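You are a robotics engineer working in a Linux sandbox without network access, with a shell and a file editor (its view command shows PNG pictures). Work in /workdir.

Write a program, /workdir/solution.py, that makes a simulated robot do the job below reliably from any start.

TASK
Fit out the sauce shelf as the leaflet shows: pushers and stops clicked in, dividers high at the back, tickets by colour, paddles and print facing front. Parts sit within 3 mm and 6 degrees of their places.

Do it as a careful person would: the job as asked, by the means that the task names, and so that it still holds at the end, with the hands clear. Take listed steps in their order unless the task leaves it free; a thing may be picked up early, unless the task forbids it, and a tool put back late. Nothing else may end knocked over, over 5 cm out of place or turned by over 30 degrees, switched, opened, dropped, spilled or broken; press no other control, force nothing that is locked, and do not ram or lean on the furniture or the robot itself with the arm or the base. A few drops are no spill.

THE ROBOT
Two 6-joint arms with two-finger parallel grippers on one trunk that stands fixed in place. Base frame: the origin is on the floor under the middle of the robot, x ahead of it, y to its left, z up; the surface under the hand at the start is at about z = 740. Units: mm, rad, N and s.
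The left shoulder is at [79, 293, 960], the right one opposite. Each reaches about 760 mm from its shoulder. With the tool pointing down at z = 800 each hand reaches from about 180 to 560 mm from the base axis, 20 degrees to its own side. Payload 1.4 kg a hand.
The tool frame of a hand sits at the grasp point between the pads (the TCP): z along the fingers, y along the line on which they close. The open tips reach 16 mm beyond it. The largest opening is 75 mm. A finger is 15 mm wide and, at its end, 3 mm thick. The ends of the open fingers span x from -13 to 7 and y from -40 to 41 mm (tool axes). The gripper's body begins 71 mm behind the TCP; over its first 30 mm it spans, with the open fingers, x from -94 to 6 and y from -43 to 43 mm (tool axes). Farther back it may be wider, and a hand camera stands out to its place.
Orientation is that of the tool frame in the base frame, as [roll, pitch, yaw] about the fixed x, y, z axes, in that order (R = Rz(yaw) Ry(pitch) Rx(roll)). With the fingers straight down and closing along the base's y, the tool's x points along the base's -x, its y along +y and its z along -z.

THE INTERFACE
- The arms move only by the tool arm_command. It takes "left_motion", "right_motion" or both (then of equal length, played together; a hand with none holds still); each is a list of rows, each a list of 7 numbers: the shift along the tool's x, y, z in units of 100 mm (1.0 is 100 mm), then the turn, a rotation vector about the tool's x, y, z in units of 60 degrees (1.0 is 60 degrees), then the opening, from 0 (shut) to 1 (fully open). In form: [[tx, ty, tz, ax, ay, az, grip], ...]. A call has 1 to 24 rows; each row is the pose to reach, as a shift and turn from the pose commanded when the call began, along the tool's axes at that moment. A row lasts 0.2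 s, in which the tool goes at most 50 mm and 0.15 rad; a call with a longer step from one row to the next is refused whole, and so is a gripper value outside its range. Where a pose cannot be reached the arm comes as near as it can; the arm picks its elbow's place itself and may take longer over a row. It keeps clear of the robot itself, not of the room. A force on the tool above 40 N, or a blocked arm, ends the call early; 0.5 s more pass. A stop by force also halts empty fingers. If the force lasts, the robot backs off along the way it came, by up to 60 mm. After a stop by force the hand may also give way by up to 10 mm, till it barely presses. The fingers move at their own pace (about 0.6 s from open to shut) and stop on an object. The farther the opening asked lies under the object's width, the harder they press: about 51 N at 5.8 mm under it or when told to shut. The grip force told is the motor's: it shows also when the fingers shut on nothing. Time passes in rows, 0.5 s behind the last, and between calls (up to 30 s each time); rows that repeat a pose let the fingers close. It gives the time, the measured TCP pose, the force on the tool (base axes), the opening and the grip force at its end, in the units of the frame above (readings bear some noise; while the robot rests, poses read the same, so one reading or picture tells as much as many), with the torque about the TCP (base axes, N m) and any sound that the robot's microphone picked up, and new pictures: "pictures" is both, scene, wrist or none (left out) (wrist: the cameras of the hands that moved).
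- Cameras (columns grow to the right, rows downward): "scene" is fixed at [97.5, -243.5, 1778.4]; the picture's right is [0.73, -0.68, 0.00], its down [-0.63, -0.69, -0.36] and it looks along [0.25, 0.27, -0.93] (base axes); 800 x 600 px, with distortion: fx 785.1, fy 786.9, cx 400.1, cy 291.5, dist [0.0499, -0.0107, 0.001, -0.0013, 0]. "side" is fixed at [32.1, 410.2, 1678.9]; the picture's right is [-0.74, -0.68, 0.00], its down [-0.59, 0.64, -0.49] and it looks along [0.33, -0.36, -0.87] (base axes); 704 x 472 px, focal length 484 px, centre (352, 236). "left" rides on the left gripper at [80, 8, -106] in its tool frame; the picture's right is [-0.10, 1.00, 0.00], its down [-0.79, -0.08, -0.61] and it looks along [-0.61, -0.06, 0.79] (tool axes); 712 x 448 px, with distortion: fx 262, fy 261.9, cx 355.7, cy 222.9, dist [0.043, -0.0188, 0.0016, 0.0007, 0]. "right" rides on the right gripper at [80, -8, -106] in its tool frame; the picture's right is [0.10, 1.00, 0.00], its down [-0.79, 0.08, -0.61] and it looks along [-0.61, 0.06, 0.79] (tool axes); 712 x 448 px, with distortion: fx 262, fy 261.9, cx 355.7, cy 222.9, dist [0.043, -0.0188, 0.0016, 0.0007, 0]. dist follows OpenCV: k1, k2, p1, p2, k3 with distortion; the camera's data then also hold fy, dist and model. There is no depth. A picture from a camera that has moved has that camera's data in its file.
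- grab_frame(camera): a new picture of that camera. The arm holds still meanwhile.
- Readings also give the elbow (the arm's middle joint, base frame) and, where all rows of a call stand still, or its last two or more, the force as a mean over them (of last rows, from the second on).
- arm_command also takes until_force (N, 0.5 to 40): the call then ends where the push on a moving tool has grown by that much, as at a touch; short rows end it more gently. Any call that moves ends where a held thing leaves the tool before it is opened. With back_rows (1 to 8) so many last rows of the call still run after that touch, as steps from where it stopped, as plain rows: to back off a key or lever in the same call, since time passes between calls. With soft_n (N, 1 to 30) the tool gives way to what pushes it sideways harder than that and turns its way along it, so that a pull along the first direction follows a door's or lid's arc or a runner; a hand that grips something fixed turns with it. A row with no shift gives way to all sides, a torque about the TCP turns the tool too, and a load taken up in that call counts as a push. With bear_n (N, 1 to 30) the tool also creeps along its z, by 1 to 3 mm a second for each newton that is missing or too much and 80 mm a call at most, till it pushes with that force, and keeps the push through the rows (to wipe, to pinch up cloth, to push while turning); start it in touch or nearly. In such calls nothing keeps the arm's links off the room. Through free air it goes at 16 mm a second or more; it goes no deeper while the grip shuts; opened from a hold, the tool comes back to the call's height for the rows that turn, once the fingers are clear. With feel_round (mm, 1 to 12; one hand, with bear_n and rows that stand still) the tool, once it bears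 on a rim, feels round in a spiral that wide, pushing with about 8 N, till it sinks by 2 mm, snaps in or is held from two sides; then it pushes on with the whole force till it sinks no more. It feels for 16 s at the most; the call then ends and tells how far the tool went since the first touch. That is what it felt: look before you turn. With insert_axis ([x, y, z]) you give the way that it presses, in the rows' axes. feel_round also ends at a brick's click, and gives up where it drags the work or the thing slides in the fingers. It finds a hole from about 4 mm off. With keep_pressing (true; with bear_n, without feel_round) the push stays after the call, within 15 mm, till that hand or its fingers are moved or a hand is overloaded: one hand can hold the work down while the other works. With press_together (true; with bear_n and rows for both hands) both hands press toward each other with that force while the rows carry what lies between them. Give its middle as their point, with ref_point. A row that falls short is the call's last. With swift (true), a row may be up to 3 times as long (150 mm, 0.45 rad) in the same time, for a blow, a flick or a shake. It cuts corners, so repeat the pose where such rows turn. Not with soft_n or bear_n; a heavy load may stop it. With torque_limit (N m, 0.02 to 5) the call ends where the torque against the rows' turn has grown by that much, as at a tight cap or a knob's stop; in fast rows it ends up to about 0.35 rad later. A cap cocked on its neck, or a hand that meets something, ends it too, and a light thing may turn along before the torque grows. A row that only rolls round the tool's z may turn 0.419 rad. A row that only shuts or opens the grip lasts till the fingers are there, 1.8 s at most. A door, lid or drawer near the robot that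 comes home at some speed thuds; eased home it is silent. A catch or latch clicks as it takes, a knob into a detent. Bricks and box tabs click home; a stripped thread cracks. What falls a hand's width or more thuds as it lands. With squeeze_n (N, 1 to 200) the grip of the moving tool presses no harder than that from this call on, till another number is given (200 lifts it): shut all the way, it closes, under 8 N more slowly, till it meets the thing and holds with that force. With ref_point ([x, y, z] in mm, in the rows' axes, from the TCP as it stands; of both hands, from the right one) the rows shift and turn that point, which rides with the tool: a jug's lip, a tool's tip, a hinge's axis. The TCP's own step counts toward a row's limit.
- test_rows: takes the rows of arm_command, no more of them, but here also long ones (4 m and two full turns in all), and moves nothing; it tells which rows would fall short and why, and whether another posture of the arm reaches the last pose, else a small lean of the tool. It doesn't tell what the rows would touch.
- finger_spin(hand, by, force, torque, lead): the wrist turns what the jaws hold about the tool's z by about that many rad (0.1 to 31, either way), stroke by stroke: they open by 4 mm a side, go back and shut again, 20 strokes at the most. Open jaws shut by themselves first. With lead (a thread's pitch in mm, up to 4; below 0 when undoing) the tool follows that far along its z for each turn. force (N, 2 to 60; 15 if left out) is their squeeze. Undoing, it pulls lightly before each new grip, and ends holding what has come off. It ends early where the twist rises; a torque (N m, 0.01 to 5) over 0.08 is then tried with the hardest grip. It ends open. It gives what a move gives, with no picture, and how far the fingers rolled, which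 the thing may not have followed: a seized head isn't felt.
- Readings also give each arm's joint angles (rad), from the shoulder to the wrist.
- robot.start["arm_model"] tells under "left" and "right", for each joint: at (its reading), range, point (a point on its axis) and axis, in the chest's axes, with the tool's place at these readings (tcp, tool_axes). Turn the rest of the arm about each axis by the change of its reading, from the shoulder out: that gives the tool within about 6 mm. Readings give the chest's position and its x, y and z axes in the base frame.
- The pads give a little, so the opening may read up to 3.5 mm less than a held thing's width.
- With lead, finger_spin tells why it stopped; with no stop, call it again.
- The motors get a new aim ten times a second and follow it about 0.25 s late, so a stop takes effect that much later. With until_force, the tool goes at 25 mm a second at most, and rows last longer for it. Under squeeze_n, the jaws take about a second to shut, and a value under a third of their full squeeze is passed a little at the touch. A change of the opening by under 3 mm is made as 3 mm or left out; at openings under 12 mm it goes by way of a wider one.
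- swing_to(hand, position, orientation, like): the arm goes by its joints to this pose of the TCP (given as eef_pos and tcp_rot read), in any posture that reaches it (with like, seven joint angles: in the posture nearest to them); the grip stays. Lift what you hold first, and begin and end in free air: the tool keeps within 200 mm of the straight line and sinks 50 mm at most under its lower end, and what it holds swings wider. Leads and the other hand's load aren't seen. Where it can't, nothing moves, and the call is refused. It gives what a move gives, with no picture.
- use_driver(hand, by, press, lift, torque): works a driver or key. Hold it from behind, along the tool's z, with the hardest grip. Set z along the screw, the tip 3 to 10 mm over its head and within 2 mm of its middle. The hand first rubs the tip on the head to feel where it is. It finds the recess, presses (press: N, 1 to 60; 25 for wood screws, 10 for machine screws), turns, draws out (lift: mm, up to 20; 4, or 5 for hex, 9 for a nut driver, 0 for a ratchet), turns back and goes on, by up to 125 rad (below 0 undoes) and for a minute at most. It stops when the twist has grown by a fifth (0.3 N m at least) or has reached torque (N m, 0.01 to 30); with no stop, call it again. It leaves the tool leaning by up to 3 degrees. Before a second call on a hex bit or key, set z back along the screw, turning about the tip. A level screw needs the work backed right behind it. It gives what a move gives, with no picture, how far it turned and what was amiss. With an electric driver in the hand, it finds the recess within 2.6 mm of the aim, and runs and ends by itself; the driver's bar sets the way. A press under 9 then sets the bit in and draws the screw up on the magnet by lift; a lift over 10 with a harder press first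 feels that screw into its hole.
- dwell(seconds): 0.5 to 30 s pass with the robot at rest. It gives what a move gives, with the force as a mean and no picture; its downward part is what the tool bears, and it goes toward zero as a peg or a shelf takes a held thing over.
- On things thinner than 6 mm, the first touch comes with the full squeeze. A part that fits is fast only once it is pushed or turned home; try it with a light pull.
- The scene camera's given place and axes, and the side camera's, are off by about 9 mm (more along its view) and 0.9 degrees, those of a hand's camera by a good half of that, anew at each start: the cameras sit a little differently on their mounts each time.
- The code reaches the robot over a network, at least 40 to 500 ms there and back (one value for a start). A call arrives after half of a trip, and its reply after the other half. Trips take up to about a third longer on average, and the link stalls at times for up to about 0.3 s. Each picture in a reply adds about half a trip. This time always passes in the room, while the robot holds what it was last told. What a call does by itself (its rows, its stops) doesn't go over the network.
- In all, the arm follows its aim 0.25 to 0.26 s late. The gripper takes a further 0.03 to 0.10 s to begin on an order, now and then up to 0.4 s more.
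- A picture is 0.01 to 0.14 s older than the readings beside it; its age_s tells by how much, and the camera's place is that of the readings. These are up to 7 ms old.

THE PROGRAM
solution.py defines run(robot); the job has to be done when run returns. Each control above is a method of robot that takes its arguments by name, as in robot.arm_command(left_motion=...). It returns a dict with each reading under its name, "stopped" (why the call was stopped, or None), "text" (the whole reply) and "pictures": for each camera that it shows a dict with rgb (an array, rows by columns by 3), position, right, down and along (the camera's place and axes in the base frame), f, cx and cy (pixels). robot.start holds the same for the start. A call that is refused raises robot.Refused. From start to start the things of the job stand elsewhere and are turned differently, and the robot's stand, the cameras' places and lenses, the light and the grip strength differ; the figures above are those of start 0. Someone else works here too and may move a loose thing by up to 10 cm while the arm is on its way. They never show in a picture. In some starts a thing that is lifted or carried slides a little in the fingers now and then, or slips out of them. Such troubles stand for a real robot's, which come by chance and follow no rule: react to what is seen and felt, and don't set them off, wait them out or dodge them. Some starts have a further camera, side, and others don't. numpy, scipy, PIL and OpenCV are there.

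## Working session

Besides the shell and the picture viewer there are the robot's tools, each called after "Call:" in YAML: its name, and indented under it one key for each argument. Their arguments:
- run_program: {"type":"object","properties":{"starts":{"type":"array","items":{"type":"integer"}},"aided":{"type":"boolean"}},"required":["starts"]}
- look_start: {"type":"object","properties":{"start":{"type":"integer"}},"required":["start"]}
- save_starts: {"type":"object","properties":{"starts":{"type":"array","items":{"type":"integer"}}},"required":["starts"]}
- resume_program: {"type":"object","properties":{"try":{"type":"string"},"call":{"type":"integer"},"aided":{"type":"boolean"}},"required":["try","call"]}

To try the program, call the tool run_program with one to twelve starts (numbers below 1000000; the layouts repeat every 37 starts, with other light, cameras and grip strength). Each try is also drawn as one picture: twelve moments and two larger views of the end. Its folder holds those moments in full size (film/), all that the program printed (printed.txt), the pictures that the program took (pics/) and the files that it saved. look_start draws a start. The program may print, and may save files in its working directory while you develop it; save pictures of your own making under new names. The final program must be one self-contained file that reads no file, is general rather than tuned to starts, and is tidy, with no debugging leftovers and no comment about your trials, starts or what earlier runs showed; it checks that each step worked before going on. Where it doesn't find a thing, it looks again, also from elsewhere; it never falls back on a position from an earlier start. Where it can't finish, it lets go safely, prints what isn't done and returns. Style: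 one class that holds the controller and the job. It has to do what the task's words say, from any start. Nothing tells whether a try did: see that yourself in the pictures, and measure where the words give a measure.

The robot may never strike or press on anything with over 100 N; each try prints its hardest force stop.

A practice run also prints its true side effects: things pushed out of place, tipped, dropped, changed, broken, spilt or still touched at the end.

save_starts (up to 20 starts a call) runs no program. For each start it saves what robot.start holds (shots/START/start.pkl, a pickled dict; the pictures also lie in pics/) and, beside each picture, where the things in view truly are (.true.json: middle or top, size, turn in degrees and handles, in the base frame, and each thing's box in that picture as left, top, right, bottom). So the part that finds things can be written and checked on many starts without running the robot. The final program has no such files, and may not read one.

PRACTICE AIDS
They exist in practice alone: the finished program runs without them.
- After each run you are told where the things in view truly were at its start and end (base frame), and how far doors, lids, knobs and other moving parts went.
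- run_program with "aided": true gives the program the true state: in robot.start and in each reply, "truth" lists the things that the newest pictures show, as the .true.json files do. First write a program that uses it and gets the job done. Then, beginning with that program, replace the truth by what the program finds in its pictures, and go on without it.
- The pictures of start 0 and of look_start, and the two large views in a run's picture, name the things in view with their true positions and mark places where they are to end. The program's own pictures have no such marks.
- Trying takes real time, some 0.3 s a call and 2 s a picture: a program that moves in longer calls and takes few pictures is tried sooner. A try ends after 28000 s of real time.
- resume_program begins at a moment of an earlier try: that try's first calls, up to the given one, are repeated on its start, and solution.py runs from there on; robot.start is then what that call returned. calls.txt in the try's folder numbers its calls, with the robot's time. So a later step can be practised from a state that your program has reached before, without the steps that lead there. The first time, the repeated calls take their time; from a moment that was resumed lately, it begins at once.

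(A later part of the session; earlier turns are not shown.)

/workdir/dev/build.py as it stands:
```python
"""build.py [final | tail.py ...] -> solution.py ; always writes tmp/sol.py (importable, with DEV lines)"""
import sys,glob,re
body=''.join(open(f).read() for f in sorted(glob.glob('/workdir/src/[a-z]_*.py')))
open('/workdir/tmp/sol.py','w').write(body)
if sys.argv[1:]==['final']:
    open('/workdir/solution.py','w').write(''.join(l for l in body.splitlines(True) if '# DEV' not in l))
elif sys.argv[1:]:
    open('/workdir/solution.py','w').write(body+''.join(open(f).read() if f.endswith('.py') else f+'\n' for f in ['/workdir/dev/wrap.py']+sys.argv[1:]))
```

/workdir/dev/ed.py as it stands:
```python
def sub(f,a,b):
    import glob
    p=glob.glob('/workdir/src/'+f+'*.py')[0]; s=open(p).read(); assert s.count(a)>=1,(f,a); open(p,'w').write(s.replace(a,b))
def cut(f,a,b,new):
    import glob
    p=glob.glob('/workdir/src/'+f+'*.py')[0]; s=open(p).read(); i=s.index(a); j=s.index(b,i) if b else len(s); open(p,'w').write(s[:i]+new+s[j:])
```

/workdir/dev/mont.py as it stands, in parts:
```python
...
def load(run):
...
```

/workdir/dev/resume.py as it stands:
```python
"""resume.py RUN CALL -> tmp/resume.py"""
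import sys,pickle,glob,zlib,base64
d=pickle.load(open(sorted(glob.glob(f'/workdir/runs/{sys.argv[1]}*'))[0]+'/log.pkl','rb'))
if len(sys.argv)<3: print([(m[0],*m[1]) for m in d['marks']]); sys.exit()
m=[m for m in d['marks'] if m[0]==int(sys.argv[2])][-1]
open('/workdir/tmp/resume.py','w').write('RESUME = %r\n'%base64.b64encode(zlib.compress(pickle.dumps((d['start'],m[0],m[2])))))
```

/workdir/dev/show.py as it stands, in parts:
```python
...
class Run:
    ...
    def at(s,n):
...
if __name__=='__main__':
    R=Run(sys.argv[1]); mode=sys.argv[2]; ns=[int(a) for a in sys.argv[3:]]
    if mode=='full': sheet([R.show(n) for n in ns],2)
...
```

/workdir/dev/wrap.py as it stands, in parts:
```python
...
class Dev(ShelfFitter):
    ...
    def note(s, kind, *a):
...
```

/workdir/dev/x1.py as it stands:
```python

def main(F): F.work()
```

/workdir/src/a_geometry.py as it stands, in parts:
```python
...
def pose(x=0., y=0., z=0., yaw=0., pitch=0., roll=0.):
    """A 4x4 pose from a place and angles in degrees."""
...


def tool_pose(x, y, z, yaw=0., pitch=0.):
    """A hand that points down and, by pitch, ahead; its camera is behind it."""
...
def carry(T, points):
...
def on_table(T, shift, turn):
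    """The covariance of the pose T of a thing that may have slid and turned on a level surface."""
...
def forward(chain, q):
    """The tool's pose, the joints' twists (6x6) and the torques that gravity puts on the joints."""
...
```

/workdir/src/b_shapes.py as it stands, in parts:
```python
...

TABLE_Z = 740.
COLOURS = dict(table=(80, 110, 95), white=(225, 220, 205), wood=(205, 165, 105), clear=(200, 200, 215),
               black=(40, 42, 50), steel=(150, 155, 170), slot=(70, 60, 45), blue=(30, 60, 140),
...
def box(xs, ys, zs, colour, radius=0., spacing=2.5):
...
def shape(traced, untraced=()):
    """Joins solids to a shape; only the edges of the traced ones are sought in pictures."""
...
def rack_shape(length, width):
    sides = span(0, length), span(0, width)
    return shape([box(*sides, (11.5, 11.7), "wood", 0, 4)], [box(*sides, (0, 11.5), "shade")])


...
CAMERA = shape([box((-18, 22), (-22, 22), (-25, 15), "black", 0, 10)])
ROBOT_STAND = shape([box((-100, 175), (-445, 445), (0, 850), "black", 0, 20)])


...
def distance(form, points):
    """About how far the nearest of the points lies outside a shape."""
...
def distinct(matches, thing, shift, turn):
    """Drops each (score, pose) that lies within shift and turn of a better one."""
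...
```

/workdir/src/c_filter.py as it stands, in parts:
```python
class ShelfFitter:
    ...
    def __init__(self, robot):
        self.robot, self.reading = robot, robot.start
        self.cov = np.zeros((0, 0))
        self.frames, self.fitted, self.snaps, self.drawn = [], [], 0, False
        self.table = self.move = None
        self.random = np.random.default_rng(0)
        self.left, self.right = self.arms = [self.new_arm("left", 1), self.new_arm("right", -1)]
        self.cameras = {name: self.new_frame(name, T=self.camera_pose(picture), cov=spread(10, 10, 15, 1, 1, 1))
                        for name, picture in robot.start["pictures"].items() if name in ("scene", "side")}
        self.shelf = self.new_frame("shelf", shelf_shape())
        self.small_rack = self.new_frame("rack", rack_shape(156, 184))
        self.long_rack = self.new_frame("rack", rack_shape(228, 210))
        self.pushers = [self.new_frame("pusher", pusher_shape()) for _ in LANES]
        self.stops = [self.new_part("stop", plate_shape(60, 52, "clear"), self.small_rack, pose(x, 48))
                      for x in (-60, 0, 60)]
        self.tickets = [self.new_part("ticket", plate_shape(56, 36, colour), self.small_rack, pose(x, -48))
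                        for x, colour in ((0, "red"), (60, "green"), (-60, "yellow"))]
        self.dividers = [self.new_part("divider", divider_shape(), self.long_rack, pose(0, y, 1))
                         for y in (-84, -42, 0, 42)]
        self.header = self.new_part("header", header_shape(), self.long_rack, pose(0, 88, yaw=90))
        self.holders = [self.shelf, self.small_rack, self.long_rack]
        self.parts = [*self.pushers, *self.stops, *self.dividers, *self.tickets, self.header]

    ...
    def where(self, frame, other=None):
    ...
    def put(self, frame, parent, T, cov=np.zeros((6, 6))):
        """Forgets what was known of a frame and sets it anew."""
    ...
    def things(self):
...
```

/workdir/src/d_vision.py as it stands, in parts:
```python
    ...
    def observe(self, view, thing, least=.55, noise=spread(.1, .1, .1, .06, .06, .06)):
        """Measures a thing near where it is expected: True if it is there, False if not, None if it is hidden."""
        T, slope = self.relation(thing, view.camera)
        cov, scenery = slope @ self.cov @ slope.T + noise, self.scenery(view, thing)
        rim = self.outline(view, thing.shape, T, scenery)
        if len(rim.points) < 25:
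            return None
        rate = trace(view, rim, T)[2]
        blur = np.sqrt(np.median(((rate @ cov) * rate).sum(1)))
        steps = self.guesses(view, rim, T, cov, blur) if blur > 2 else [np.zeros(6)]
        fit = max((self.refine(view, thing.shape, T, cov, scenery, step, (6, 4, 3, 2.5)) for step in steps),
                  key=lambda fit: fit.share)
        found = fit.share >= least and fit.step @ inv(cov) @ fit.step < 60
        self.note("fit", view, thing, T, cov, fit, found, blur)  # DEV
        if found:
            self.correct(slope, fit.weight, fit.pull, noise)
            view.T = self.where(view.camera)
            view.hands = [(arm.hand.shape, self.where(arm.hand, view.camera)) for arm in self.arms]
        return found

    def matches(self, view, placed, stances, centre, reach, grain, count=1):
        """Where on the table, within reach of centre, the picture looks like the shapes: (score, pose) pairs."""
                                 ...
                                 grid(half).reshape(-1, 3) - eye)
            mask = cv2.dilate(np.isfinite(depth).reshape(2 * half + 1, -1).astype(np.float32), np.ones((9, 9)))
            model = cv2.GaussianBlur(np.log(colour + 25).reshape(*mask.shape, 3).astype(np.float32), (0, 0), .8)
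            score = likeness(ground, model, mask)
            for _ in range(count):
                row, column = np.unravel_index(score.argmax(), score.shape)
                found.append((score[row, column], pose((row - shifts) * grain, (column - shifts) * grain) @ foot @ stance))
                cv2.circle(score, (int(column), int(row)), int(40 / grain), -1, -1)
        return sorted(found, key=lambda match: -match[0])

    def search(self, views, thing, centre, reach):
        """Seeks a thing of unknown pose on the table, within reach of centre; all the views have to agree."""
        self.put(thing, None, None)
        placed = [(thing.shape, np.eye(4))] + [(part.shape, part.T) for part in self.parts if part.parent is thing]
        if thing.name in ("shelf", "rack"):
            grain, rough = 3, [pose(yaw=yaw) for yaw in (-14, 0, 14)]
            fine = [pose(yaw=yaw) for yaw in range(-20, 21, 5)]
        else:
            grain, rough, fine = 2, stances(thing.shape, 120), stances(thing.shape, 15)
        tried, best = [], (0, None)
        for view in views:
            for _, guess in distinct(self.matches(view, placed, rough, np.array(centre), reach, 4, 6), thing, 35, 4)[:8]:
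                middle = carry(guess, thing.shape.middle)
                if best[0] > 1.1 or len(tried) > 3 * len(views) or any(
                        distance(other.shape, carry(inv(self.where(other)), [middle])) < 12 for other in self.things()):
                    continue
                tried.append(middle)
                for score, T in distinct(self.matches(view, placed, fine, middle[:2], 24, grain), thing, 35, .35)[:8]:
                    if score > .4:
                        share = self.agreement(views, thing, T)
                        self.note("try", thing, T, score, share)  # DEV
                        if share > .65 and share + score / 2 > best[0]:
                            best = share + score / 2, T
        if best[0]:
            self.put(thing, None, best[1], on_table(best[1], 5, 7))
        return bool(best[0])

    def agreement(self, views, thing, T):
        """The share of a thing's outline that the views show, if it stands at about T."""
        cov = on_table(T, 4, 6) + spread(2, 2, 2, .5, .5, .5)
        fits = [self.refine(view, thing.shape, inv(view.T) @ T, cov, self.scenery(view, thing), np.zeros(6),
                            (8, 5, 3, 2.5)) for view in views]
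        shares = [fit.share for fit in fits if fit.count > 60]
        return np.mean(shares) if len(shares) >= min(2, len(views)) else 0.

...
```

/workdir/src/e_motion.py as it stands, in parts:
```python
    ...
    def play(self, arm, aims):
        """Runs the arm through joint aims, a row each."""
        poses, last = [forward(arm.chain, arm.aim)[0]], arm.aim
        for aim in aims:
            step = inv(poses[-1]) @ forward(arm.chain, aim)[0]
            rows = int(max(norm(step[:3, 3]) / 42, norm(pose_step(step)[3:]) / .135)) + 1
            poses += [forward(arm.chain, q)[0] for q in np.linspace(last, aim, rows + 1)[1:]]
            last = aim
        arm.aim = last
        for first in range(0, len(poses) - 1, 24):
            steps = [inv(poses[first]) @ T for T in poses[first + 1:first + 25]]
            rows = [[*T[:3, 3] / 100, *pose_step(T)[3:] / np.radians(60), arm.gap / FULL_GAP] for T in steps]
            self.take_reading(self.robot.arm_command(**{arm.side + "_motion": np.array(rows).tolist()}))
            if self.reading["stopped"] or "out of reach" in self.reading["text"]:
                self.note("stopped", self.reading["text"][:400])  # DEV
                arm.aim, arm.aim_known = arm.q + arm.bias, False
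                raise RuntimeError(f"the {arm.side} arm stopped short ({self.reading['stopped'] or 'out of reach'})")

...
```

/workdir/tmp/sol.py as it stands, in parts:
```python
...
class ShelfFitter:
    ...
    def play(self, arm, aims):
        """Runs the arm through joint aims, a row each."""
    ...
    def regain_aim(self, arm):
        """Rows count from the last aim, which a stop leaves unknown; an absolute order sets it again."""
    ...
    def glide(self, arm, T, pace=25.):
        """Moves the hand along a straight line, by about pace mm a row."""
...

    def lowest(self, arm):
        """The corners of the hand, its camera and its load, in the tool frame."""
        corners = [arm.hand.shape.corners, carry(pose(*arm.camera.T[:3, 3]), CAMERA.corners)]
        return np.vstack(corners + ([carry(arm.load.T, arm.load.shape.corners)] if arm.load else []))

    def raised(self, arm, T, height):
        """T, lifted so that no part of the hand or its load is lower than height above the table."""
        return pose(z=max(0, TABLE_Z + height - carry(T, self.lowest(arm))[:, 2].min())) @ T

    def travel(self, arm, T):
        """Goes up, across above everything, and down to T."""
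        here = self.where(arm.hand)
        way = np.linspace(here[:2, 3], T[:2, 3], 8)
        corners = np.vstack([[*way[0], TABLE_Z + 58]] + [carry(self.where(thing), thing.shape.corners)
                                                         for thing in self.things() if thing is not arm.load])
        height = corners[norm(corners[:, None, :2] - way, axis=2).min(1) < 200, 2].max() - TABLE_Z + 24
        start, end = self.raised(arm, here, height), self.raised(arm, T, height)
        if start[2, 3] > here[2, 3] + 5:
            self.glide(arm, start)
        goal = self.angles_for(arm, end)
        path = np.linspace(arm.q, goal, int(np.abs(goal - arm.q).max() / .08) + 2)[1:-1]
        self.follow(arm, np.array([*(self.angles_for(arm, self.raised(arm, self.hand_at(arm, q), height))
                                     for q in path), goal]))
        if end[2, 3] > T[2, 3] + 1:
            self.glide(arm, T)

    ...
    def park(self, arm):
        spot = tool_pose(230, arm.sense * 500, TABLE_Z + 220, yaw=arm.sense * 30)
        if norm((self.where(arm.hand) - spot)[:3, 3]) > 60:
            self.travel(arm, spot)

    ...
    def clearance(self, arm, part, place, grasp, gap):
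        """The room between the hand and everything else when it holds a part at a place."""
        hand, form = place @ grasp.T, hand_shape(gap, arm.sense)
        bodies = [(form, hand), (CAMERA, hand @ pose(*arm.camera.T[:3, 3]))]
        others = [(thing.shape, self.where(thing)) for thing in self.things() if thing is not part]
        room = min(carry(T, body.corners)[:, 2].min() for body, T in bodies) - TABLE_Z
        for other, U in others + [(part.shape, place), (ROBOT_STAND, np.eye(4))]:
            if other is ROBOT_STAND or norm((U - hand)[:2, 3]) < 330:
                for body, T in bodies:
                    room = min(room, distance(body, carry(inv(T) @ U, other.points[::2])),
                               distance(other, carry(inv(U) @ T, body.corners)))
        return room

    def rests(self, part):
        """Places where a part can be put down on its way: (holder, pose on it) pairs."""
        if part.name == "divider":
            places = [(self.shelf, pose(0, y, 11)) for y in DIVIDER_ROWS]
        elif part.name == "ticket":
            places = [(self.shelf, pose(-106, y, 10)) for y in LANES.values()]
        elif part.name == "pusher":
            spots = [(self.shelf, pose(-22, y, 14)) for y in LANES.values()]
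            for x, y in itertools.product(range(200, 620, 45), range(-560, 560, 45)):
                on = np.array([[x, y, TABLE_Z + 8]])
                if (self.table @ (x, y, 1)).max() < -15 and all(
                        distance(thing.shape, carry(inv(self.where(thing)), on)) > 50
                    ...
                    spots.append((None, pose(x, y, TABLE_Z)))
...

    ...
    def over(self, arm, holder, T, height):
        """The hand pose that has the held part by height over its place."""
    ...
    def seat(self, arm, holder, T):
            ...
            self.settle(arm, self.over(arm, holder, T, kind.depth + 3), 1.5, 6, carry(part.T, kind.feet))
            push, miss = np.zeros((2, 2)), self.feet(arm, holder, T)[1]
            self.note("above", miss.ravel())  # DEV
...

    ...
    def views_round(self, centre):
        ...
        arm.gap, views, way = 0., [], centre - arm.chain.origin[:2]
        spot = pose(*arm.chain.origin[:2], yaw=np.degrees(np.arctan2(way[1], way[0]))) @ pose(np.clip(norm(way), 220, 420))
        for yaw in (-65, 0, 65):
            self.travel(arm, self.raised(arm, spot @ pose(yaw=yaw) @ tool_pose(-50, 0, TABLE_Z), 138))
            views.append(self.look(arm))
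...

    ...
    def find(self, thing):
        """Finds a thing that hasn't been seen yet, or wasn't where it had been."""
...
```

```bash
cd /workdir && python dev/show.py 016 pusher 68 118 64 39 60 114; sed -i 's/self.reading\["text"\]\[:400\]/[l for l in self.reading["text"].split("\\n") if not l.startswith(("left_", "right_", "chest"))], aims[-1]/' src/e_motion.py; sed -n '69,83p' runs/016_start0/calls.txt; ls runs/016_start0; cd dev;  OMP_NUM_THREADS=1 python faces.py small,long,pusher 015,410,60 016,410,60
```

```text
69 130.7 s arm_command
70 131.7 s arm_command
71 132.7 s arm_command
72 133.8 s arm_command
73 135.0 s arm_command
74 137.0 s arm_command
75 138.3 s arm_command
76 139.5 s arm_command
77 140.7 s arm_command
78 141.6 s arm_command
79 142.8 s arm_command
80 144.0 s arm_command
81 145.0 s arm_command
82 145.8 s swing_to
83 147.2 s arm_command
calls.txt
film
film.png
log.pkl
log.txt
pics
printed.txt
solution.py
pics 51 rows 50374 median 0.19932215570861392
('long', 0, 'radius') -0.09 +- 0.39
('long', 0, (-1.0, 0.0, 0.0)) 1.21 +- 0.11
('long', 0, (0.0, -1.0, 0.0)) 0.30 +- 0.11
('long', 0, (0.0, 0.0, -1.0)) -0.31 +- 0.15
('long', 0, (0.0, 0.0, 1.0)) 0.38 +- 0.26
('long', 0, (0.0, 1.0, 0.0)) -0.65 +- 0.58
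('long', 0, (1.0, 0.0, 0.0)) 0.80 +- 0.34
('pusher', 0, 'radius') -0.19 +- 0.58
('pusher', 0, (-1.0, 0.0, 0.0)) -0.04 +- 0.27
('pusher', 0, (0.0, -1.0, 0.0)) -0.21 +- 0.10
('pusher', 0, (0.0, 0.0, -1.0)) -0.10 +- 0.27
('pusher', 0, (0.0, 0.0, 1.0)) -0.06 +- 0.22
('pusher', 0, (0.0, 1.0, 0.0)) -0.24 +- 0.10
('pusher', 0, (1.0, 0.0, 0.0)) -0.19 +- 0.27
('pusher', 1, (0.0, -1.0, 0.0)) -0.48 +- 0.51
('pusher', 1, (0.0, 1.0, 0.0)) -0.37 +- 0.42
('pusher', 2, (0.0, -1.0, 0.0)) -0.33 +- 0.13
('pusher', 2, (0.0, 0.0, 1.0)) -0.06 +- 0.31
('pusher', 2, (0.0, 1.0, 0.0)) -0.25 +- 0.12
('pusher', 2, (1.0, 0.0, 0.0)) -0.29 +- 0.34
('pusher', 3, 'radius') -0.31 +- 0.58
('pusher', 3, (0.0, -1.0, 0.0)) -0.21 +- 0.11
('pusher', 3, (0.0, 0.0, 1.0)) -0.13 +- 0.30
('pusher', 3, (0.0, 1.0, 0.0)) -0.23 +- 0.12
('pusher', 3, (1.0, 0.0, 0.0)) -0.24 +- 0.33
('small', 0, 'radius') 0.38 +- 0.36
('small', 0, (-1.0, 0.0, 0.0)) 0.36 +- 0.09
('small', 0, (0.0, -1.0, 0.0)) 0.43 +- 0.07
('small', 0, (0.0, 0.0, -1.0)) -0.25 +- 0.17
('small', 0, (0.0, 0.0, 1.0)) 0.25 +- 0.17
('small', 0, (0.0, 1.0, 0.0)) 0.40 +- 0.06
('small', 0, (1.0, 0.0, 0.0)) 0.23 +- 0.16Traceback (most recent call last):
  File "/workdir/dev/show.py", line 45, in <module>
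    else: sheet([R.show(n,2.5,(470,400),mode) for n in ns],3)
                 ~~~~~~^^^^^^^^^^^^^^^^^^^^^^
  File "/workdir/dev/show.py", line 38, in show
    F,v=s.at(n); fits=[e for e in s.log if e[0]=='fit' and e[1]==n]; fits=list({e[2]:e for e in fits}.values())
        ~~~~^^^
  File "/workdir/dev/show.py", line 35, in at
    e=s.snaps[n]; F=s.fitter(zlib.decompress(e[4])); cam=[f for f in F.frames if f.name==e[2]][0]
      ~~~~~~~^^^
KeyError: 64
```

View /workdir/tmp/a.png

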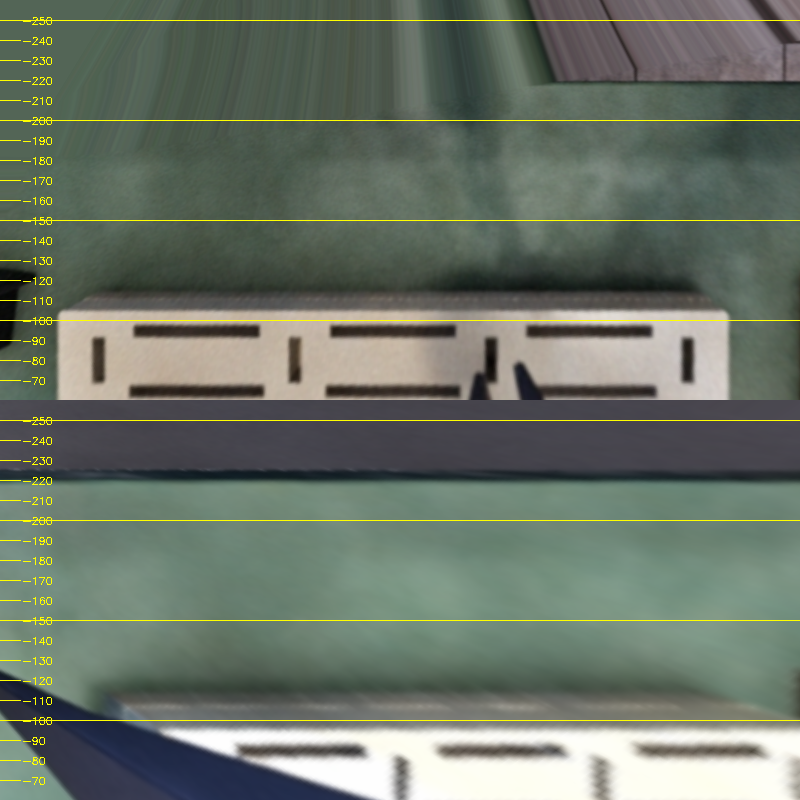

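```bash
cd /workdir && sed -i 's/ns=\[int(a) for a in sys.argv\[3:\]\]/ns=[min(R.snaps,key=lambda n:abs(n-int(a))) for a in sys.argv[3:]]/' dev/show.py && python dev/show.py 016 pusher 68 118 64 39 60 114; X="try " dev/lg 016 61 75; X="try " dev/lg 016 114 120
```

```text
[65] fit rack0 OK sh 1.00 n 84 blur 1.3 chi 0 [ 0.14 0.14 -0.01 -0.04 -0.01 0.07]
[65] fit shelf0 OK sh 0.91 n 623 blur 0.6 chi 1 [ 0.01 -0.05 -0.36 0.01 0. -0.04]
[65] fit rack1 OK sh 0.98 n 95 blur 0.3 chi 3 [-0.88 -0.05 -0.05 -0. 0.01 0.08]
[65] fit pusher1 OK sh 1.00 n 176 blur 0.6 chi 2 [-0.01 -0.33 -0.3 0.01 -0.03 0.17]
[67] settle [ 0.23 -0.73 0.34] [-3.13 -5.34 1.91 -1.1 0.44 -1.8 ] [ 2.88 -5.59 -3.09 -1.69 1.81 0.57]
[68] fit rack0 OK sh 1.00 n 77 blur 0.9 chi 2 [ 0.43 1.05 0.37 0.08 -0.07 0.12]
[68] fit shelf0 OK sh 0.89 n 451 blur 0.5 chi 3 [ 0.32 -0.08 -0.38 0.03 -0.05 -0.09]
[68] fit rack1 OK sh 0.99 n 78 blur 0.2 chi 1 [-0.43 -0.01 -0.12 0.01 -0. 0.05]
[68] fit pusher1 BAD sh 0.59 n 153 blur 0.4 chi 1 [ 0.13 0.19 -0.08 -0. 0.01 -0.01]
[68] MISHAP the pusher isn't where it was
[74] MARK 1
[75] stopped t: 138.3
left_eef_pos: [237.2, 493.4, 969.8]
left_tcp_rot: [3.115, 0.025, -2.595]
left_contact_force: [-0.1, 0.8, -2.1]
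left_ft_torque: [0.0, -0.02, 0.04]
left_finger_gap: 47.1
left_gripper_force: 0.0
left_joint angles: [-0.778, 0.098, 0.0, 1.759, 1.255, 1.59, -0.232]
left_elbow: [93.1, 332.2, 1223.1]
right_eef_pos: [238.1, -244.8, 856.3]
right_tcp_rot: [3.085, 0.239, -2.708]
right_contact_force: 
[75] MISHAP the right arm stopped short (out of reach)
left_eef_pos: [237.2, 493.4, 969.8]
left_tcp_rot: [3.115, 0.025, -2.595]
left_contact_force: [-0.1, 0.8, -2.1]
left_ft_torque: [0.0, -0.02, 0.04]
left_finger_gap: 47.1
left_gripper_force: 0.0
left_joint angles: [-0.778, 0.098, 0.0, 1.759, 1.255, 1.59, -0.232]
left_elbow: [93.1, 332.2, 1223.1]
right_eef_pos: [238.1, -244.8, 856.3]
right_tcp_rot: [3.085, 0.239, -2.708]
right_contact_force: 
[114] fit rack0 OK sh 1.00 n 49 blur 1.2 chi 1 [-0.61 -0.08 -0.35 -0.01 0.11 -0.01]
[114] fit rack1 OK sh 1.00 n 41 blur 1.1 chi 4 [ 1.84 -0.26 -0.3 0.01 -0.09 -0.16]
[114] fit shelf0 OK sh 0.99 n 342 blur 0.9 chi 2 [-0.41 -0.21 -0.12 -0.02 0.08 0.12]
[114] fit pusher1 OK sh 1.00 n 140 blur 1.7 chi 1 [ 0.54 -0.11 -0.83 -0.11 0.15 0.13]
[114] sits pusher1 [ 0.46 -0.1 -0.82 -0.11 0.14 0.13]
[114] MARK 2
[114] move pusher0 right cost 14.35 [ 8.1 -0. 34.9] [-0.87 0. -0.5 ] to [-25.33 -93.76 14. ] [-0.5 -0.87 0. ] False
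[118] fit rack0 OK sh 1.00 n 117 blur 1.8 chi 8 [-0.36 -0.97 1.18 0.16 0.06 -0.2 ]
[118] fit pusher0 BAD sh 0.53 n 138 blur 0.5 chi 8 [-0.07 0.57 -0.76 0.71 -0.09 0.01]
[118] MISHAP the pusher isn't where it was
```

View /workdir/tmp/a.png

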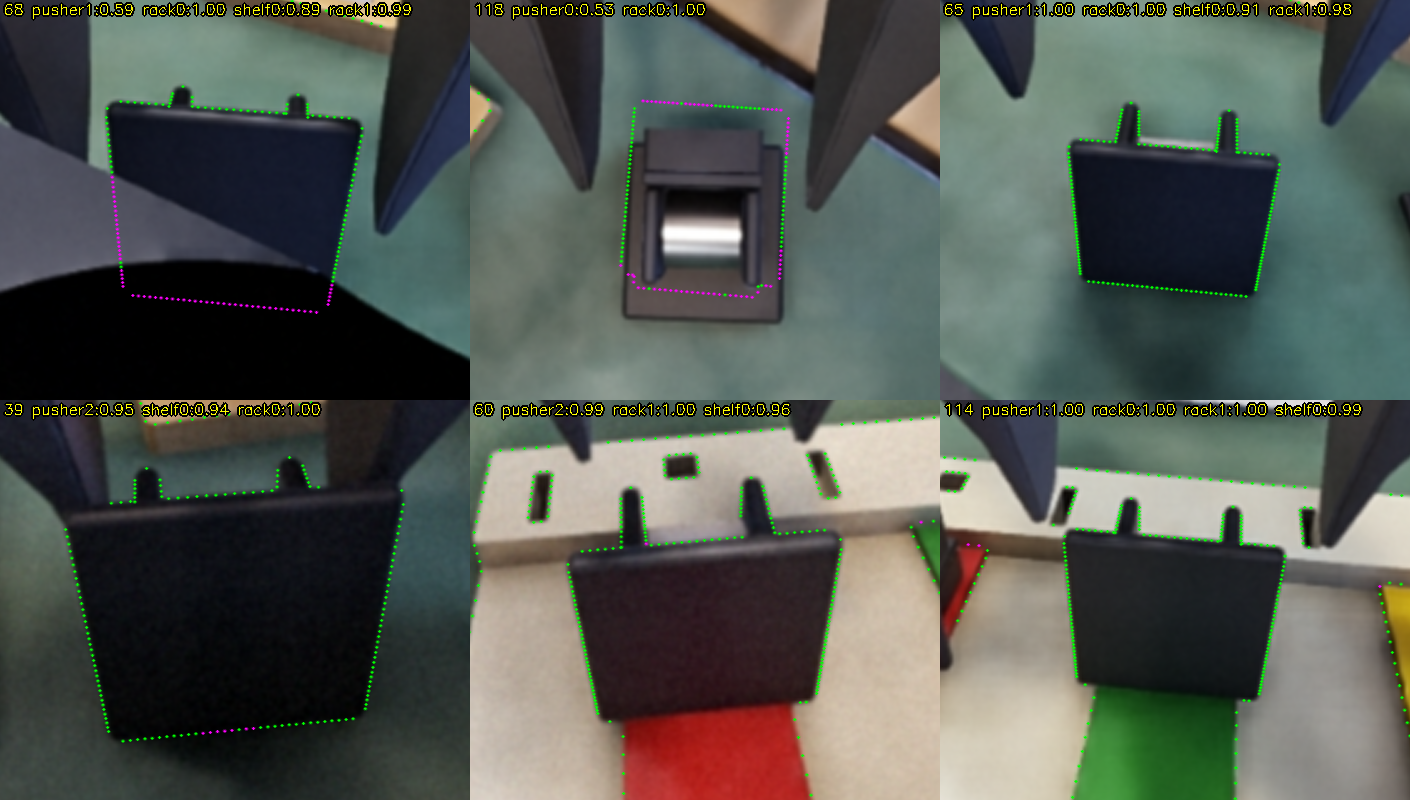

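```bash
cd /workdir && X="OK  sh" dev/lg 016 20 31 | head -30; python dev/show.py 016 full 7 15 27 31 65 68
```

```text
[25] try pusher0 [ 316.62 -348.39 762. ] [1. 0. 0.] 0.70 0.95
[25] try pusher0 [ 287.38 -297.61 762. ] [1. 0. 0.] 0.68 0.85
[25] try pusher0 [ 280.98 -341.02 762. ] [1. 0. 0.] 0.64 0.66
[25] try pusher0 [ 321.02 -300.98 762. ] [1. 0. 0.] 0.61 0.58
[25] try pusher0 [ 299.76 -320.67 740. ] [0. 0. 1.] 0.61 0.56
[31] fit shelf0 BAD sh 0.54 n 84 blur 0.4 chi 3 [ 1.39 0.13 -0.28 0.02 -0.07 -0.18]
[31] try pusher0 [ 290.22 -297.52 762. ] [1. 0. 0.] 0.73 0.78
[31] try pusher0 [ 317.46 -297.52 762. ] [1. 0. 0.] 0.62 0.56
[31] try pusher1 [ 260.6 -228.58 740. ] [0. 0. 1.] 0.64 0.89
[31] try pusher2 [ 297.49 -145.91 740. ] [0. 0. 1.] 0.72 0.88
[31] try pusher2 [ 271.6 -137.91 762. ] [1. 0. 0.] 0.63 0.77
[31] try pusher2 [ 298.84 -167.14 762. ] [1. 0. 0.] 0.60 0.62
[31] move pusher2 left cost 5.60 [ 0.33 0. 38.12] [ 0.26 0. -0.97] to [48. 88. 14.] [1. 0. 0.] True
left_eef_pos: [237.2, 493.4, 969.8]
left_tcp_rot: [3.115, 0.025, -2.595]
left_contact_force: [-0.1, 0.8, -2.1]
left_ft_torque: [0.0, -0.02, 0.04]
left_finger_gap: 47.1
left_gripper_force: 0.0
left_joint angles: [-0.778, 0.098, 0.0, 1.759, 1.255, 1.59, -0.232]
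left_elbow: [93.1, 332.2, 1223.1]
right_eef_pos: [238.1, -244.8, 856.3]
right_tcp_rot: [3.085, 0.239, -2.708]
right_contact_force: 
```

View /workdir/tmp/a.png

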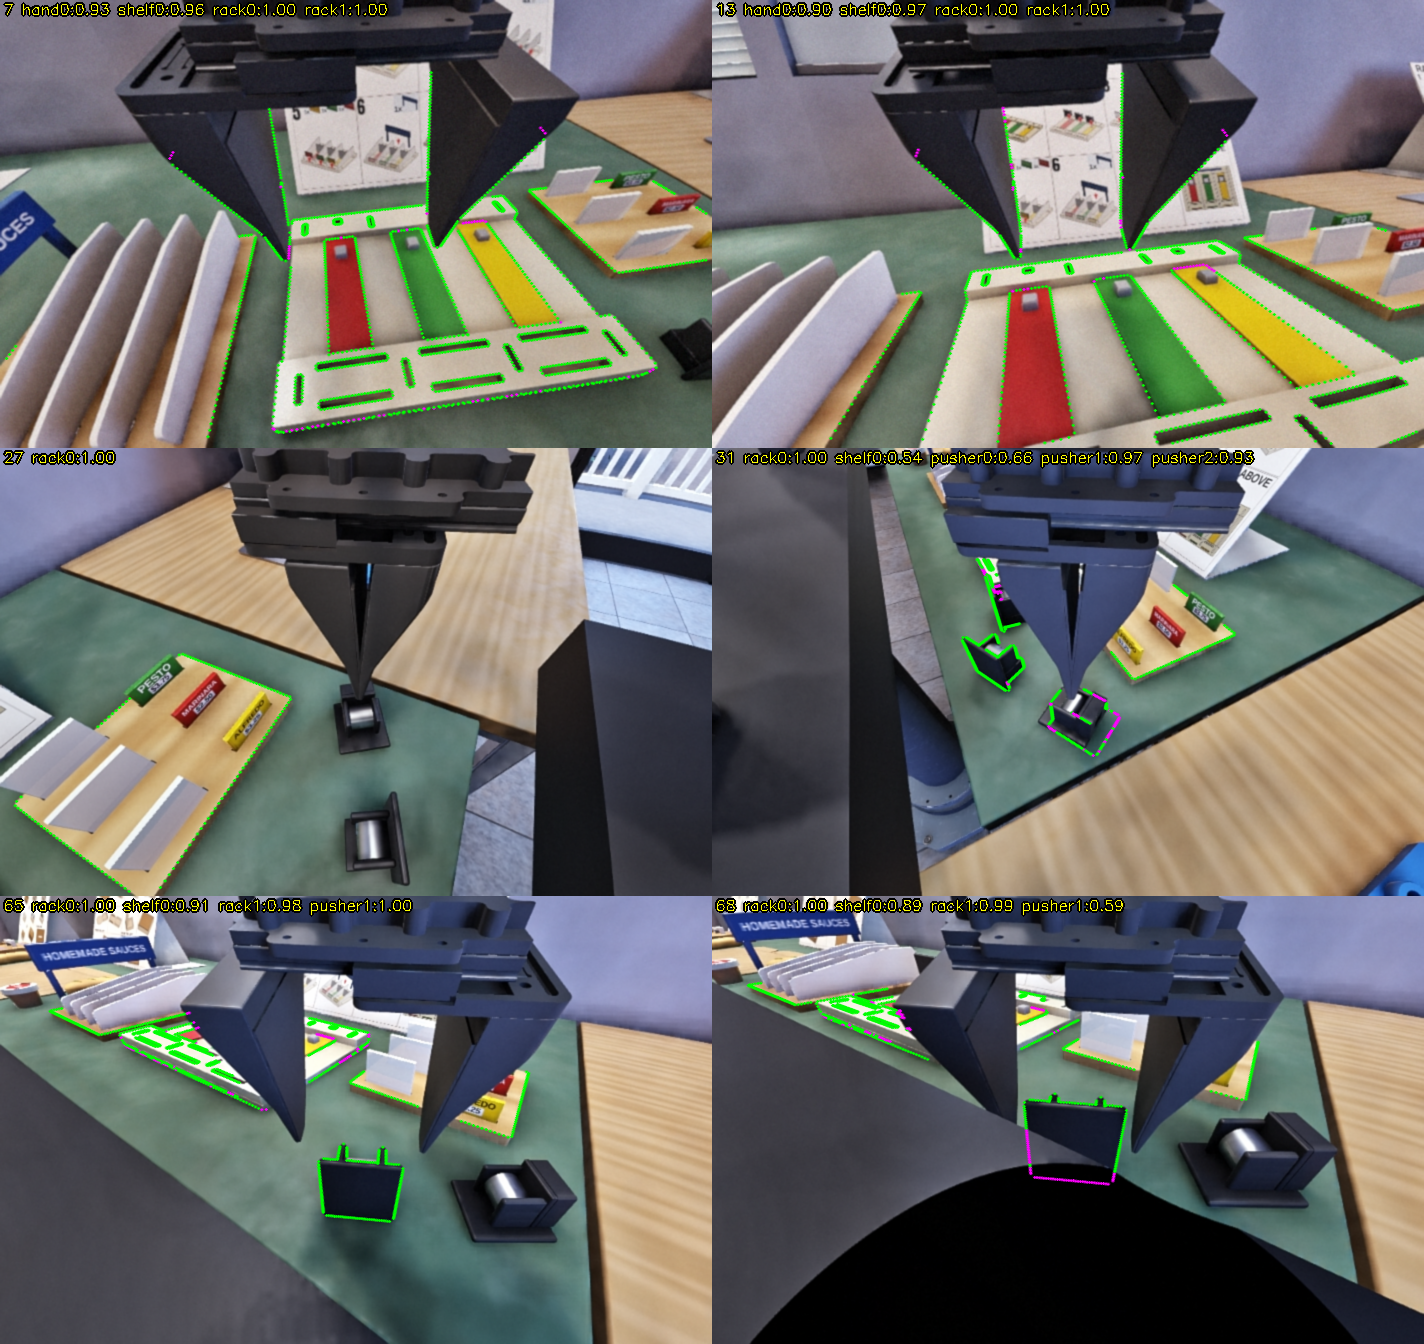

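```bash
cd /workdir && cat > tmp/t3.py <<'EOF'
import sys; sys.path[:0]=['/workdir/tmp','/workdir/dev']
from show import *
R=Run('016')
def ray(n,u,v):
    F,V=R.at(n); K=np.array([[V.focal[0],0,V.centre[0]],[0,V.focal[1],V.centre[1]],[0,0,1]])
    p=cv2.undistortPoints(np.array([[[711.-u,447.-v]]]),K,np.array(V.dist))[0,0]; return V.T[:3,3],V.T[:3,:3]@np.r_[p,1]
for n,u,v in ((65,200,290),(68,300,228),(68,600,385),(27,612,400),(27,586,172),(27,535,400),(27,539,220),(31,137,300),(31,195,300)):
    o,d=ray(n,u,v); print(n,u,v,'cam',o,*[ (o+d*(z-o[2])/d[2])[:2] for z in (800,820,840,850,860,870)])
EOF
python tmp/t3.py
```

```text
65 200 290 cam [ 144.67 -290.13  917.57] [ 176.23 -174.38] [ 170.87 -194.07] [ 165.5  -213.76] [ 162.81 -223.61] [ 160.13 -233.45] [ 157.44 -243.3 ]
68 300 228 cam [ 145.79 -289.24  872.92] [ 208.19 -221.77] [ 191.07 -240.28] [ 173.96 -258.78] [ 165.4  -268.04] [ 156.85 -277.29] [ 148.29 -286.54]
68 600 385 cam [ 145.79 -289.24  872.92] [ 204.09 -327.54] [ 188.1  -317.03] [ 172.11 -306.53] [ 164.12 -301.28] [ 156.12 -296.03] [ 148.13 -290.78]
27 612 400 cam [ 260.8  -209.07 1000.92] [ 119.78 -285.25] [ 133.82 -277.66] [ 147.86 -270.08] [ 154.87 -266.29] [ 161.89 -262.5 ] [ 168.91 -258.71]
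27 586 172 cam [ 260.8  -209.07 1000.92] [ 121.49 -512.83] [ 135.36 -482.6 ] [ 149.23 -452.36] [ 156.16 -437.24] [ 163.09 -422.12] [ 170.03 -407.  ]
27 535 400 cam [ 260.8  -209.07 1000.92] [ 163.73 -265.77] [ 173.4  -260.13] [ 183.06 -254.48] [ 187.89 -251.66] [ 192.72 -248.84] [ 197.55 -246.02]
27 539 220 cam [ 260.8  -209.07 1000.92] [ 165.21 -421.3 ] [ 174.72 -400.18] [ 184.24 -379.05] [ 188.99 -368.49] [ 193.75 -357.93] [ 198.51 -347.36]
31 137 300 cam [ 243.86 -442.53  996.86] [ 125.35 -298.97] [ 137.39 -313.55] [ 149.43 -328.14] [ 155.45 -335.43] [ 161.47 -342.72] [ 167.49 -350.01]
31 195 300 cam [ 243.86 -442.53  996.86] [ 164.66 -318.88] [ 172.71 -331.44] [ 180.76 -344.  ] [ 184.78 -350.28] [ 188.8  -356.57] [ 192.83 -362.85]
```

```bash
cd /workdir && python dev/resume.py 016 74 && cat > dev/x2.py <<'EOF'

def main(F):
    a = F.right
    def txt(): print([l for l in F.reading["text"].split("\n") if not l.startswith(("left_", "right_", "chest"))], (a.aim - a.q) * 1000, a.q, F.reading['right_contact_force'])
    try: a.gap = 0.; F.travel(a, tool_pose(300, -250, 900))
    except RuntimeError as e: print(e)
    txt()
    for k in range(2):
        F.glide(a, pose(20, 0, 20) @ F.where(a.hand)); txt()
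        F.regain_aim(a); txt()
        F.play(a, [a.aim] * 2); txt()
    for s in (1, -1, 1, -1):
        F.play(a, [a.aim + s * .05] * 3); txt()
EOF
python dev/build.py tmp/resume.py dev/x2.py
```

```text
(no output)
```

Call:
resume_program:
  try: "016_start0"
  call: 74

```text
start 0: the program ran to its end; ended at 150 s after 11 calls; force stops 0; side effects: none; picture: runs/017_start0/film.png
truly, at the start (base frame, mm): lane divider middle [400.0, 281.0, 775.0], turned -90.0 degrees; lane divider middle [400.0, 323.0, 775.0], turned -90.0 degrees; lane divider middle [400.0, 365.0, 775.0], turned -90.0 degrees; lane divider middle [400.0, 407.0, 775.0], turned -90.0 degrees; marinara ticket middle [465.0, -283.0, 758.0], turned -90.0 degrees; pesto ticket middle [525.0, -283.0, 758.0], turned -90.0 degrees; alfredo ticket middle [405.0, -283.0, 758.0], turned -90.0 degrees; header sign middle [400.0, 453.0, 800.0], turned 0.0 degrees; pusher middle [302.0, -149.0, 769.0], turned -97.0 degrees; front stop middle [405.0, -187.0, 766.0], turned -90.0 degrees; pusher middle [259.0, -238.0, 769.0], turned -63.0 degrees; front stop middle [465.0, -187.0, 766.0], turned -90.0 degrees; pusher middle [307.0, -332.0, 759.0], turned -147.0 degrees; front stop middle [525.0, -187.0, 766.0], turned -90.0 degrees; sauce shelf middle [410.0, 60.0, 752.0], turned -90.0 degrees; punch carrier middle [445.0, -685.0, 751.0], turned -90.0 degrees
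truly, at the end (base frame, mm): lane divider middle [400.0, 281.0, 775.0], turned -90.0 degrees; lane divider middle [400.0, 323.0, 775.0], turned -90.0 degrees; lane divider middle [400.0, 365.0, 775.0], turned -90.0 degrees; lane divider middle [400.0, 407.0, 775.0], turned -90.0 degrees; marinara ticket middle [465.0, -283.0, 758.0], turned -90.0 degrees; pesto ticket middle [525.0, -283.0, 758.0], turned -90.0 degrees; alfredo ticket middle [405.0, -283.0, 758.0], turned -90.0 degrees; header sign middle [400.0, 453.0, 800.0], turned 0.0 degrees; pusher middle [455.0, 148.0, 783.0], turned -90.0 degrees; front stop middle [405.0, -187.0, 766.0], turned -90.0 degrees; pusher middle [259.0, -238.0, 769.0], turned -63.0 degrees; front stop middle [465.0, -187.0, 766.0], turned -90.0 degrees; pusher middle [307.0, -332.0, 759.0], turned -147.0 degrees; front stop middle [525.0, -187.0, 766.0], turned -90.0 degrees; sealed dip cup middle [285.0, 598.0, 760.0], turned -90.0 degrees; frozen spinach stromboli middle [425.0, 598.0, 756.0], turned -93.0 degrees
['t: 139.3', "right joints allow a turn about the tool's z of: [1.92, -2.269]"] [ -0.8    8.69 -12.23   4.33   7.44   9.27] [ 0.11  0.16  1.76  1.26 -0.04  0.12] [-4.8, 0.6, -1.8]
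['t: 140.3', "right joints allow a turn about the tool's z of: [1.92, -2.269]"] [  0.62   7.63 -12.59  12.53   1.32  -2.48] [ 0.1   0.21  1.62  1.35 -0.04  0.11] [-4.0, -1.1, -1.7]
['t: 141.1'] [-0.71  0.81  0.87  1.44  0.69 -0.73] [ 0.1   0.21  1.62  1.35 -0.04  0.11] [-0.1, 0.6, 0.1]
['t: 142.0', "right joints allow a turn about the tool's z of: [1.92, -2.269]"] [-0.75  1.18  0.42  1.53  0.69 -0.76] [ 0.1   0.21  1.62  1.35 -0.04  0.11] [-0.2, 0.3, -0.2]
['t: 143.0', "right joints allow a turn about the tool's z of: [1.92, -2.269]"] [-4.87  6.31 -3.26 -0.97  2.66 -9.63] [ 0.1   0.28  1.46  1.45 -0.05  0.11] [-6.0, 0.0, -2.5]
['t: 143.8'] [-0.85  1.57 -1.92  4.25 -1.39 -0.86] [ 0.1   0.28  1.46  1.45 -0.04  0.11] [0.4, 1.0, -0.3]
['t: 144.8', "right joints allow a turn about the tool's z of: [1.92, -2.269]"] [-0.91  2.32 -2.88  4.47 -1.39 -0.92] [ 0.1   0.27  1.46  1.45 -0.04  0.11] [-1.3, 0.0, 0.0]
['t: 146.1', "right joints allow a turn about the tool's z of: [1.92, -2.269]"] [ 0.21 10.33  6.6   7.25  9.95  6.45] [ 0.15  0.32  1.5   1.49 -0.01  0.15] [1.3, -1.0, 0.8]
['t: 147.5', "right joints allow a turn about the tool's z of: [1.92, -2.269]"] [ -8.14 -13.48  -9.98  -4.55 -10.24  -9.88] [ 0.11  0.29  1.47  1.46 -0.04  0.12] [0.3, 0.2, -1.1]
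['t: 148.9', "right joints allow a turn about the tool's z of: [1.92, -2.269]"] [ 2.34 10.95 10.04  4.55  5.67  6.53] [ 0.15  0.32  1.5   1.5  -0.    0.15] [1.1, 0.0, 1.8]
['t: 150.3', "right joints allow a turn about the tool's z of: [1.92, -2.269]"] [ -1.18 -11.56  -4.26 -10.81  -5.75  -4.96] [ 0.1   0.29  1.46  1.46 -0.04  0.11] [-0.9, -0.2, -1.5]
calls 85 robot t 150.3 real 6 in calls 6
```

```bash
cd /workdir && cat > dev/x2.py <<'EOF'

def main(F):
    a = F.right
    def txt(): print([l for l in F.reading["text"].split("\n") if not l.startswith(("left_", "right_", "chest"))], (a.aim - a.q) * 1000, a.q, F.reading['right_contact_force'], [k for k in F.reading if not k.startswith(("left_", "right_", "chest"))])
    play = F.play
    def p(arm, aims): print(arm.aim, '\n', np.array(aims), forward(arm.chain, aims[-1])[0][:3, 3]); play(arm, aims)
    F.play = p
    try: F.find(F.pushers[1])
    except RuntimeError as e: print(e)
    txt()
EOF
python dev/build.py tmp/resume.py dev/x2.py
```

```text
(no output)
```

Call:
resume_program:
  try: "016_start0"
  call: 74

```text
start 0: the program ran to its end; ended at 138 s after 1 calls; force stops 0; side effects: none; picture: runs/018_start0/film.png
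truly, at the start (base frame, mm): lane divider middle [400.0, 281.0, 775.0], turned -90.0 degrees; lane divider middle [400.0, 323.0, 775.0], turned -90.0 degrees; lane divider middle [400.0, 365.0, 775.0], turned -90.0 degrees; lane divider middle [400.0, 407.0, 775.0], turned -90.0 degrees; marinara ticket middle [465.0, -283.0, 758.0], turned -90.0 degrees; pesto ticket middle [525.0, -283.0, 758.0], turned -90.0 degrees; alfredo ticket middle [405.0, -283.0, 758.0], turned -90.0 degrees; header sign middle [400.0, 453.0, 800.0], turned 0.0 degrees; pusher middle [302.0, -149.0, 769.0], turned -97.0 degrees; front stop middle [405.0, -187.0, 766.0], turned -90.0 degrees; pusher middle [259.0, -238.0, 769.0], turned -63.0 degrees; front stop middle [465.0, -187.0, 766.0], turned -90.0 degrees; pusher middle [307.0, -332.0, 759.0], turned -147.0 degrees; front stop middle [525.0, -187.0, 766.0], turned -90.0 degrees; sauce shelf middle [410.0, 60.0, 752.0], turned -90.0 degrees; punch carrier middle [445.0, -685.0, 751.0], turned -90.0 degrees
truly, at the end (base frame, mm): lane divider middle [400.0, 281.0, 775.0], turned -90.0 degrees; lane divider middle [400.0, 323.0, 775.0], turned -90.0 degrees; lane divider middle [400.0, 365.0, 775.0], turned -90.0 degrees; lane divider middle [400.0, 407.0, 775.0], turned -90.0 degrees; marinara ticket middle [465.0, -283.0, 758.0], turned -90.0 degrees; pesto ticket middle [525.0, -283.0, 758.0], turned -90.0 degrees; alfredo ticket middle [405.0, -283.0, 758.0], turned -90.0 degrees; header sign middle [400.0, 453.0, 800.0], turned 0.0 degrees; pusher middle [455.0, 148.0, 783.0], turned -90.0 degrees; front stop middle [405.0, -187.0, 766.0], turned -90.0 degrees; pusher middle [259.0, -238.0, 769.0], turned -63.0 degrees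; front stop middle [465.0, -187.0, 766.0], turned -90.0 degrees; pusher middle [307.0, -332.0, 759.0], turned -147.0 degrees; front stop middle [525.0, -187.0, 766.0], turned -90.0 degrees; sealed dip cup middle [285.0, 598.0, 760.0], turned -90.0 degrees; frozen spinach stromboli middle [425.0, 598.0, 756.0], turned -93.0 degrees
[ 0.26 -0.28  2.31  0.87 -0.1  -0.2 ] 
 [[ 0.26 -0.25  2.3   0.89 -0.09 -0.12]
 [ 0.26 -0.24  2.28  0.91 -0.09 -0.05]
 [ 0.27 -0.23  2.27  0.93 -0.08  0.03]
 [ 0.27 -0.22  2.25  0.95 -0.08  0.11]
 [ 0.27 -0.21  2.23  0.97 -0.08  0.18]
 [ 0.27 -0.2   2.22  1.   -0.07  0.26]
 [ 0.28 -0.19  2.2   1.02 -0.07  0.33]
 [ 0.28 -0.18  2.19  1.04 -0.07  0.41]
 [ 0.28 -0.17  2.17  1.06 -0.06  0.49]
 [ 0.28 -0.16  2.16  1.08 -0.06  0.56]
 [ 0.29 -0.16  2.14  1.1  -0.06  0.64]
 [ 0.29 -0.15  2.13  1.13 -0.06  0.71]
 [ 0.29 -0.14  2.11  1.15 -0.05  0.79]
 [ 0.29 -0.13  2.1   1.17 -0.05  0.86]
 [ 0.3  -0.12  2.08  1.19 -0.05  0.94]
 [ 0.3  -0.11  2.06  1.21 -0.04  1.02]
 [ 0.3  -0.1   2.05  1.24 -0.04  1.09]] [ 235.28 -197.57  892.41]
the right arm stopped short (out of reach)
['t: 138.4', "right hand out of reach, approached as far as the arm can: row 1 (row 1: the arm would meet the robot's body; short by 3.0 mm and 0.052 rad)", "right joints allow a turn about the tool's z of: [0.0, -2.094]"] [-0.02  4.59 -2.67  1.3   0.03  0.12] [ 0.26 -0.27  2.31  0.87 -0.1  -0.18] [0.1, 0.2, -1.4] ['stopped', 'text', 't', 'right hand out of reach, approached as far as the arm can', "right joints allow a turn about the tool's z of", 'pictures']
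calls 75 robot t 138.4 real 1 in calls 1
```

```bash
cd /workdir && python - <<'EOF'
import sys; sys.path.insert(0,'/workdir/dev')
from ed import *
sub('b_','ROBOT_STAND = shape([box((-100, 175), (-445, 445), (0, 850), "black", 0, 20)])\n','')
sub('b_','TABLE_Z = 740.\n','TABLE_Z, ROBOT_FRONT = 740., 162.\n')
sub('c_','rack_shape(156, 184)','rack_shape(156.8, 184.8)')
sub('c_','rack_shape(228, 210)','rack_shape(230.4, 210.4)')
sub('b_','(11.5, 11.7), "wood", 0, 4)], [box(*sides, (0, 11.5)','(11.8, 12), "wood", 0, 4)], [box(*sides, (0, 11.8)')
cut('f_','        room = min(carry','    def rests','''        corners = np.vstack([carry(T, body.corners) for body, T in bodies])
        room = min(corners[:, 0].min() - ROBOT_FRONT, corners[:, 2].min() - TABLE_Z)
        for other, U in others + [(part.shape, place)]:
            if room > 0 and norm((U - hand)[:2, 3]) < 330:
                for body, T in bodies:
                    room = min(room, distance(body, carry(inv(T) @ U, other.points[::2])),
                               distance(other, carry(inv(U) @ T, body.corners)))
        return room

''')
cut('e_','    def lowest','    def travel','''    def raised(self, arm, T, height):
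        """T, shifted so that the hand, its camera and its load are clear of the robot and by height over the table."""
        corners = [arm.hand.shape.corners, carry(pose(*arm.camera.T[:3, 3]), CAMERA.corners)]
        if arm.load:
            corners.append(carry(arm.load.T, arm.load.shape.corners))
        x, _, z = carry(T, np.vstack(corners)).min(0)
        return pose(max(0, ROBOT_FRONT - x), 0, max(0, TABLE_Z + height - z)) @ T

''')
sub('e_','tool_pose(230, arm','tool_pose(245, arm')
cut('d_','        tried, best = [], (0, None)','    def agreement','''
        def ranked(*how):
            return sorted((match for view in views for match in self.matches(view, placed, *how)), key=lambda m: -m[0])

        others = [(other.shape, inv(self.where(other))) for other in self.things()]
        free = [(score, T) for score, T in ranked(rough, np.array(centre), reach, 4, 6)
                if all(distance(form, carry(U @ T, [thing.shape.middle])) > 12 for form, U in others)]
        best = 0, None
        for _, guess in distinct(free, thing, 35, 4)[:5]:
            for score, T in distinct(ranked(fine, carry(guess, thing.shape.middle)[:2], 24, grain), thing, 35, .35):
                share = self.agreement(views, thing, T) if score > .4 else 0
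                self.note("try", thing, T, score, share)  # DEV
                if share > .7 and share + score / 2 > best[0]:
                    best = share + score / 2, T
            if best[0] > 1.15:
                break
        if best[0]:
            self.put(thing, None, best[1], on_table(best[1], 5, 7))
        return bool(best[0])

''')
sub('d_','        return sorted(found, key=lambda match: -match[0])','        return found')
sub('h_','self.raised(arm, spot @ pose(yaw=yaw) @ tool_pose(-50, 0, TABLE_Z), 138)','self.raised(arm, spot @ pose(yaw=yaw) @ tool_pose(-20, 0, TABLE_Z, pitch=16), 130)')
sub('h_','np.clip(norm(way), 220, 420)','np.clip(norm(way), 250, 420)')
sub('h_','(-65, 0, 65)','(-60, 0, 60)')
sub('g_','''            push, miss = np.zeros((2, 2))''','''            self.glide(arm, self.over(arm, holder, T, kind.depth - 2.5), 3)
            push, miss = np.zeros((2, 2))''')
EOF
python dev/build.py dev/x1.py
```

```text
(no output)
```

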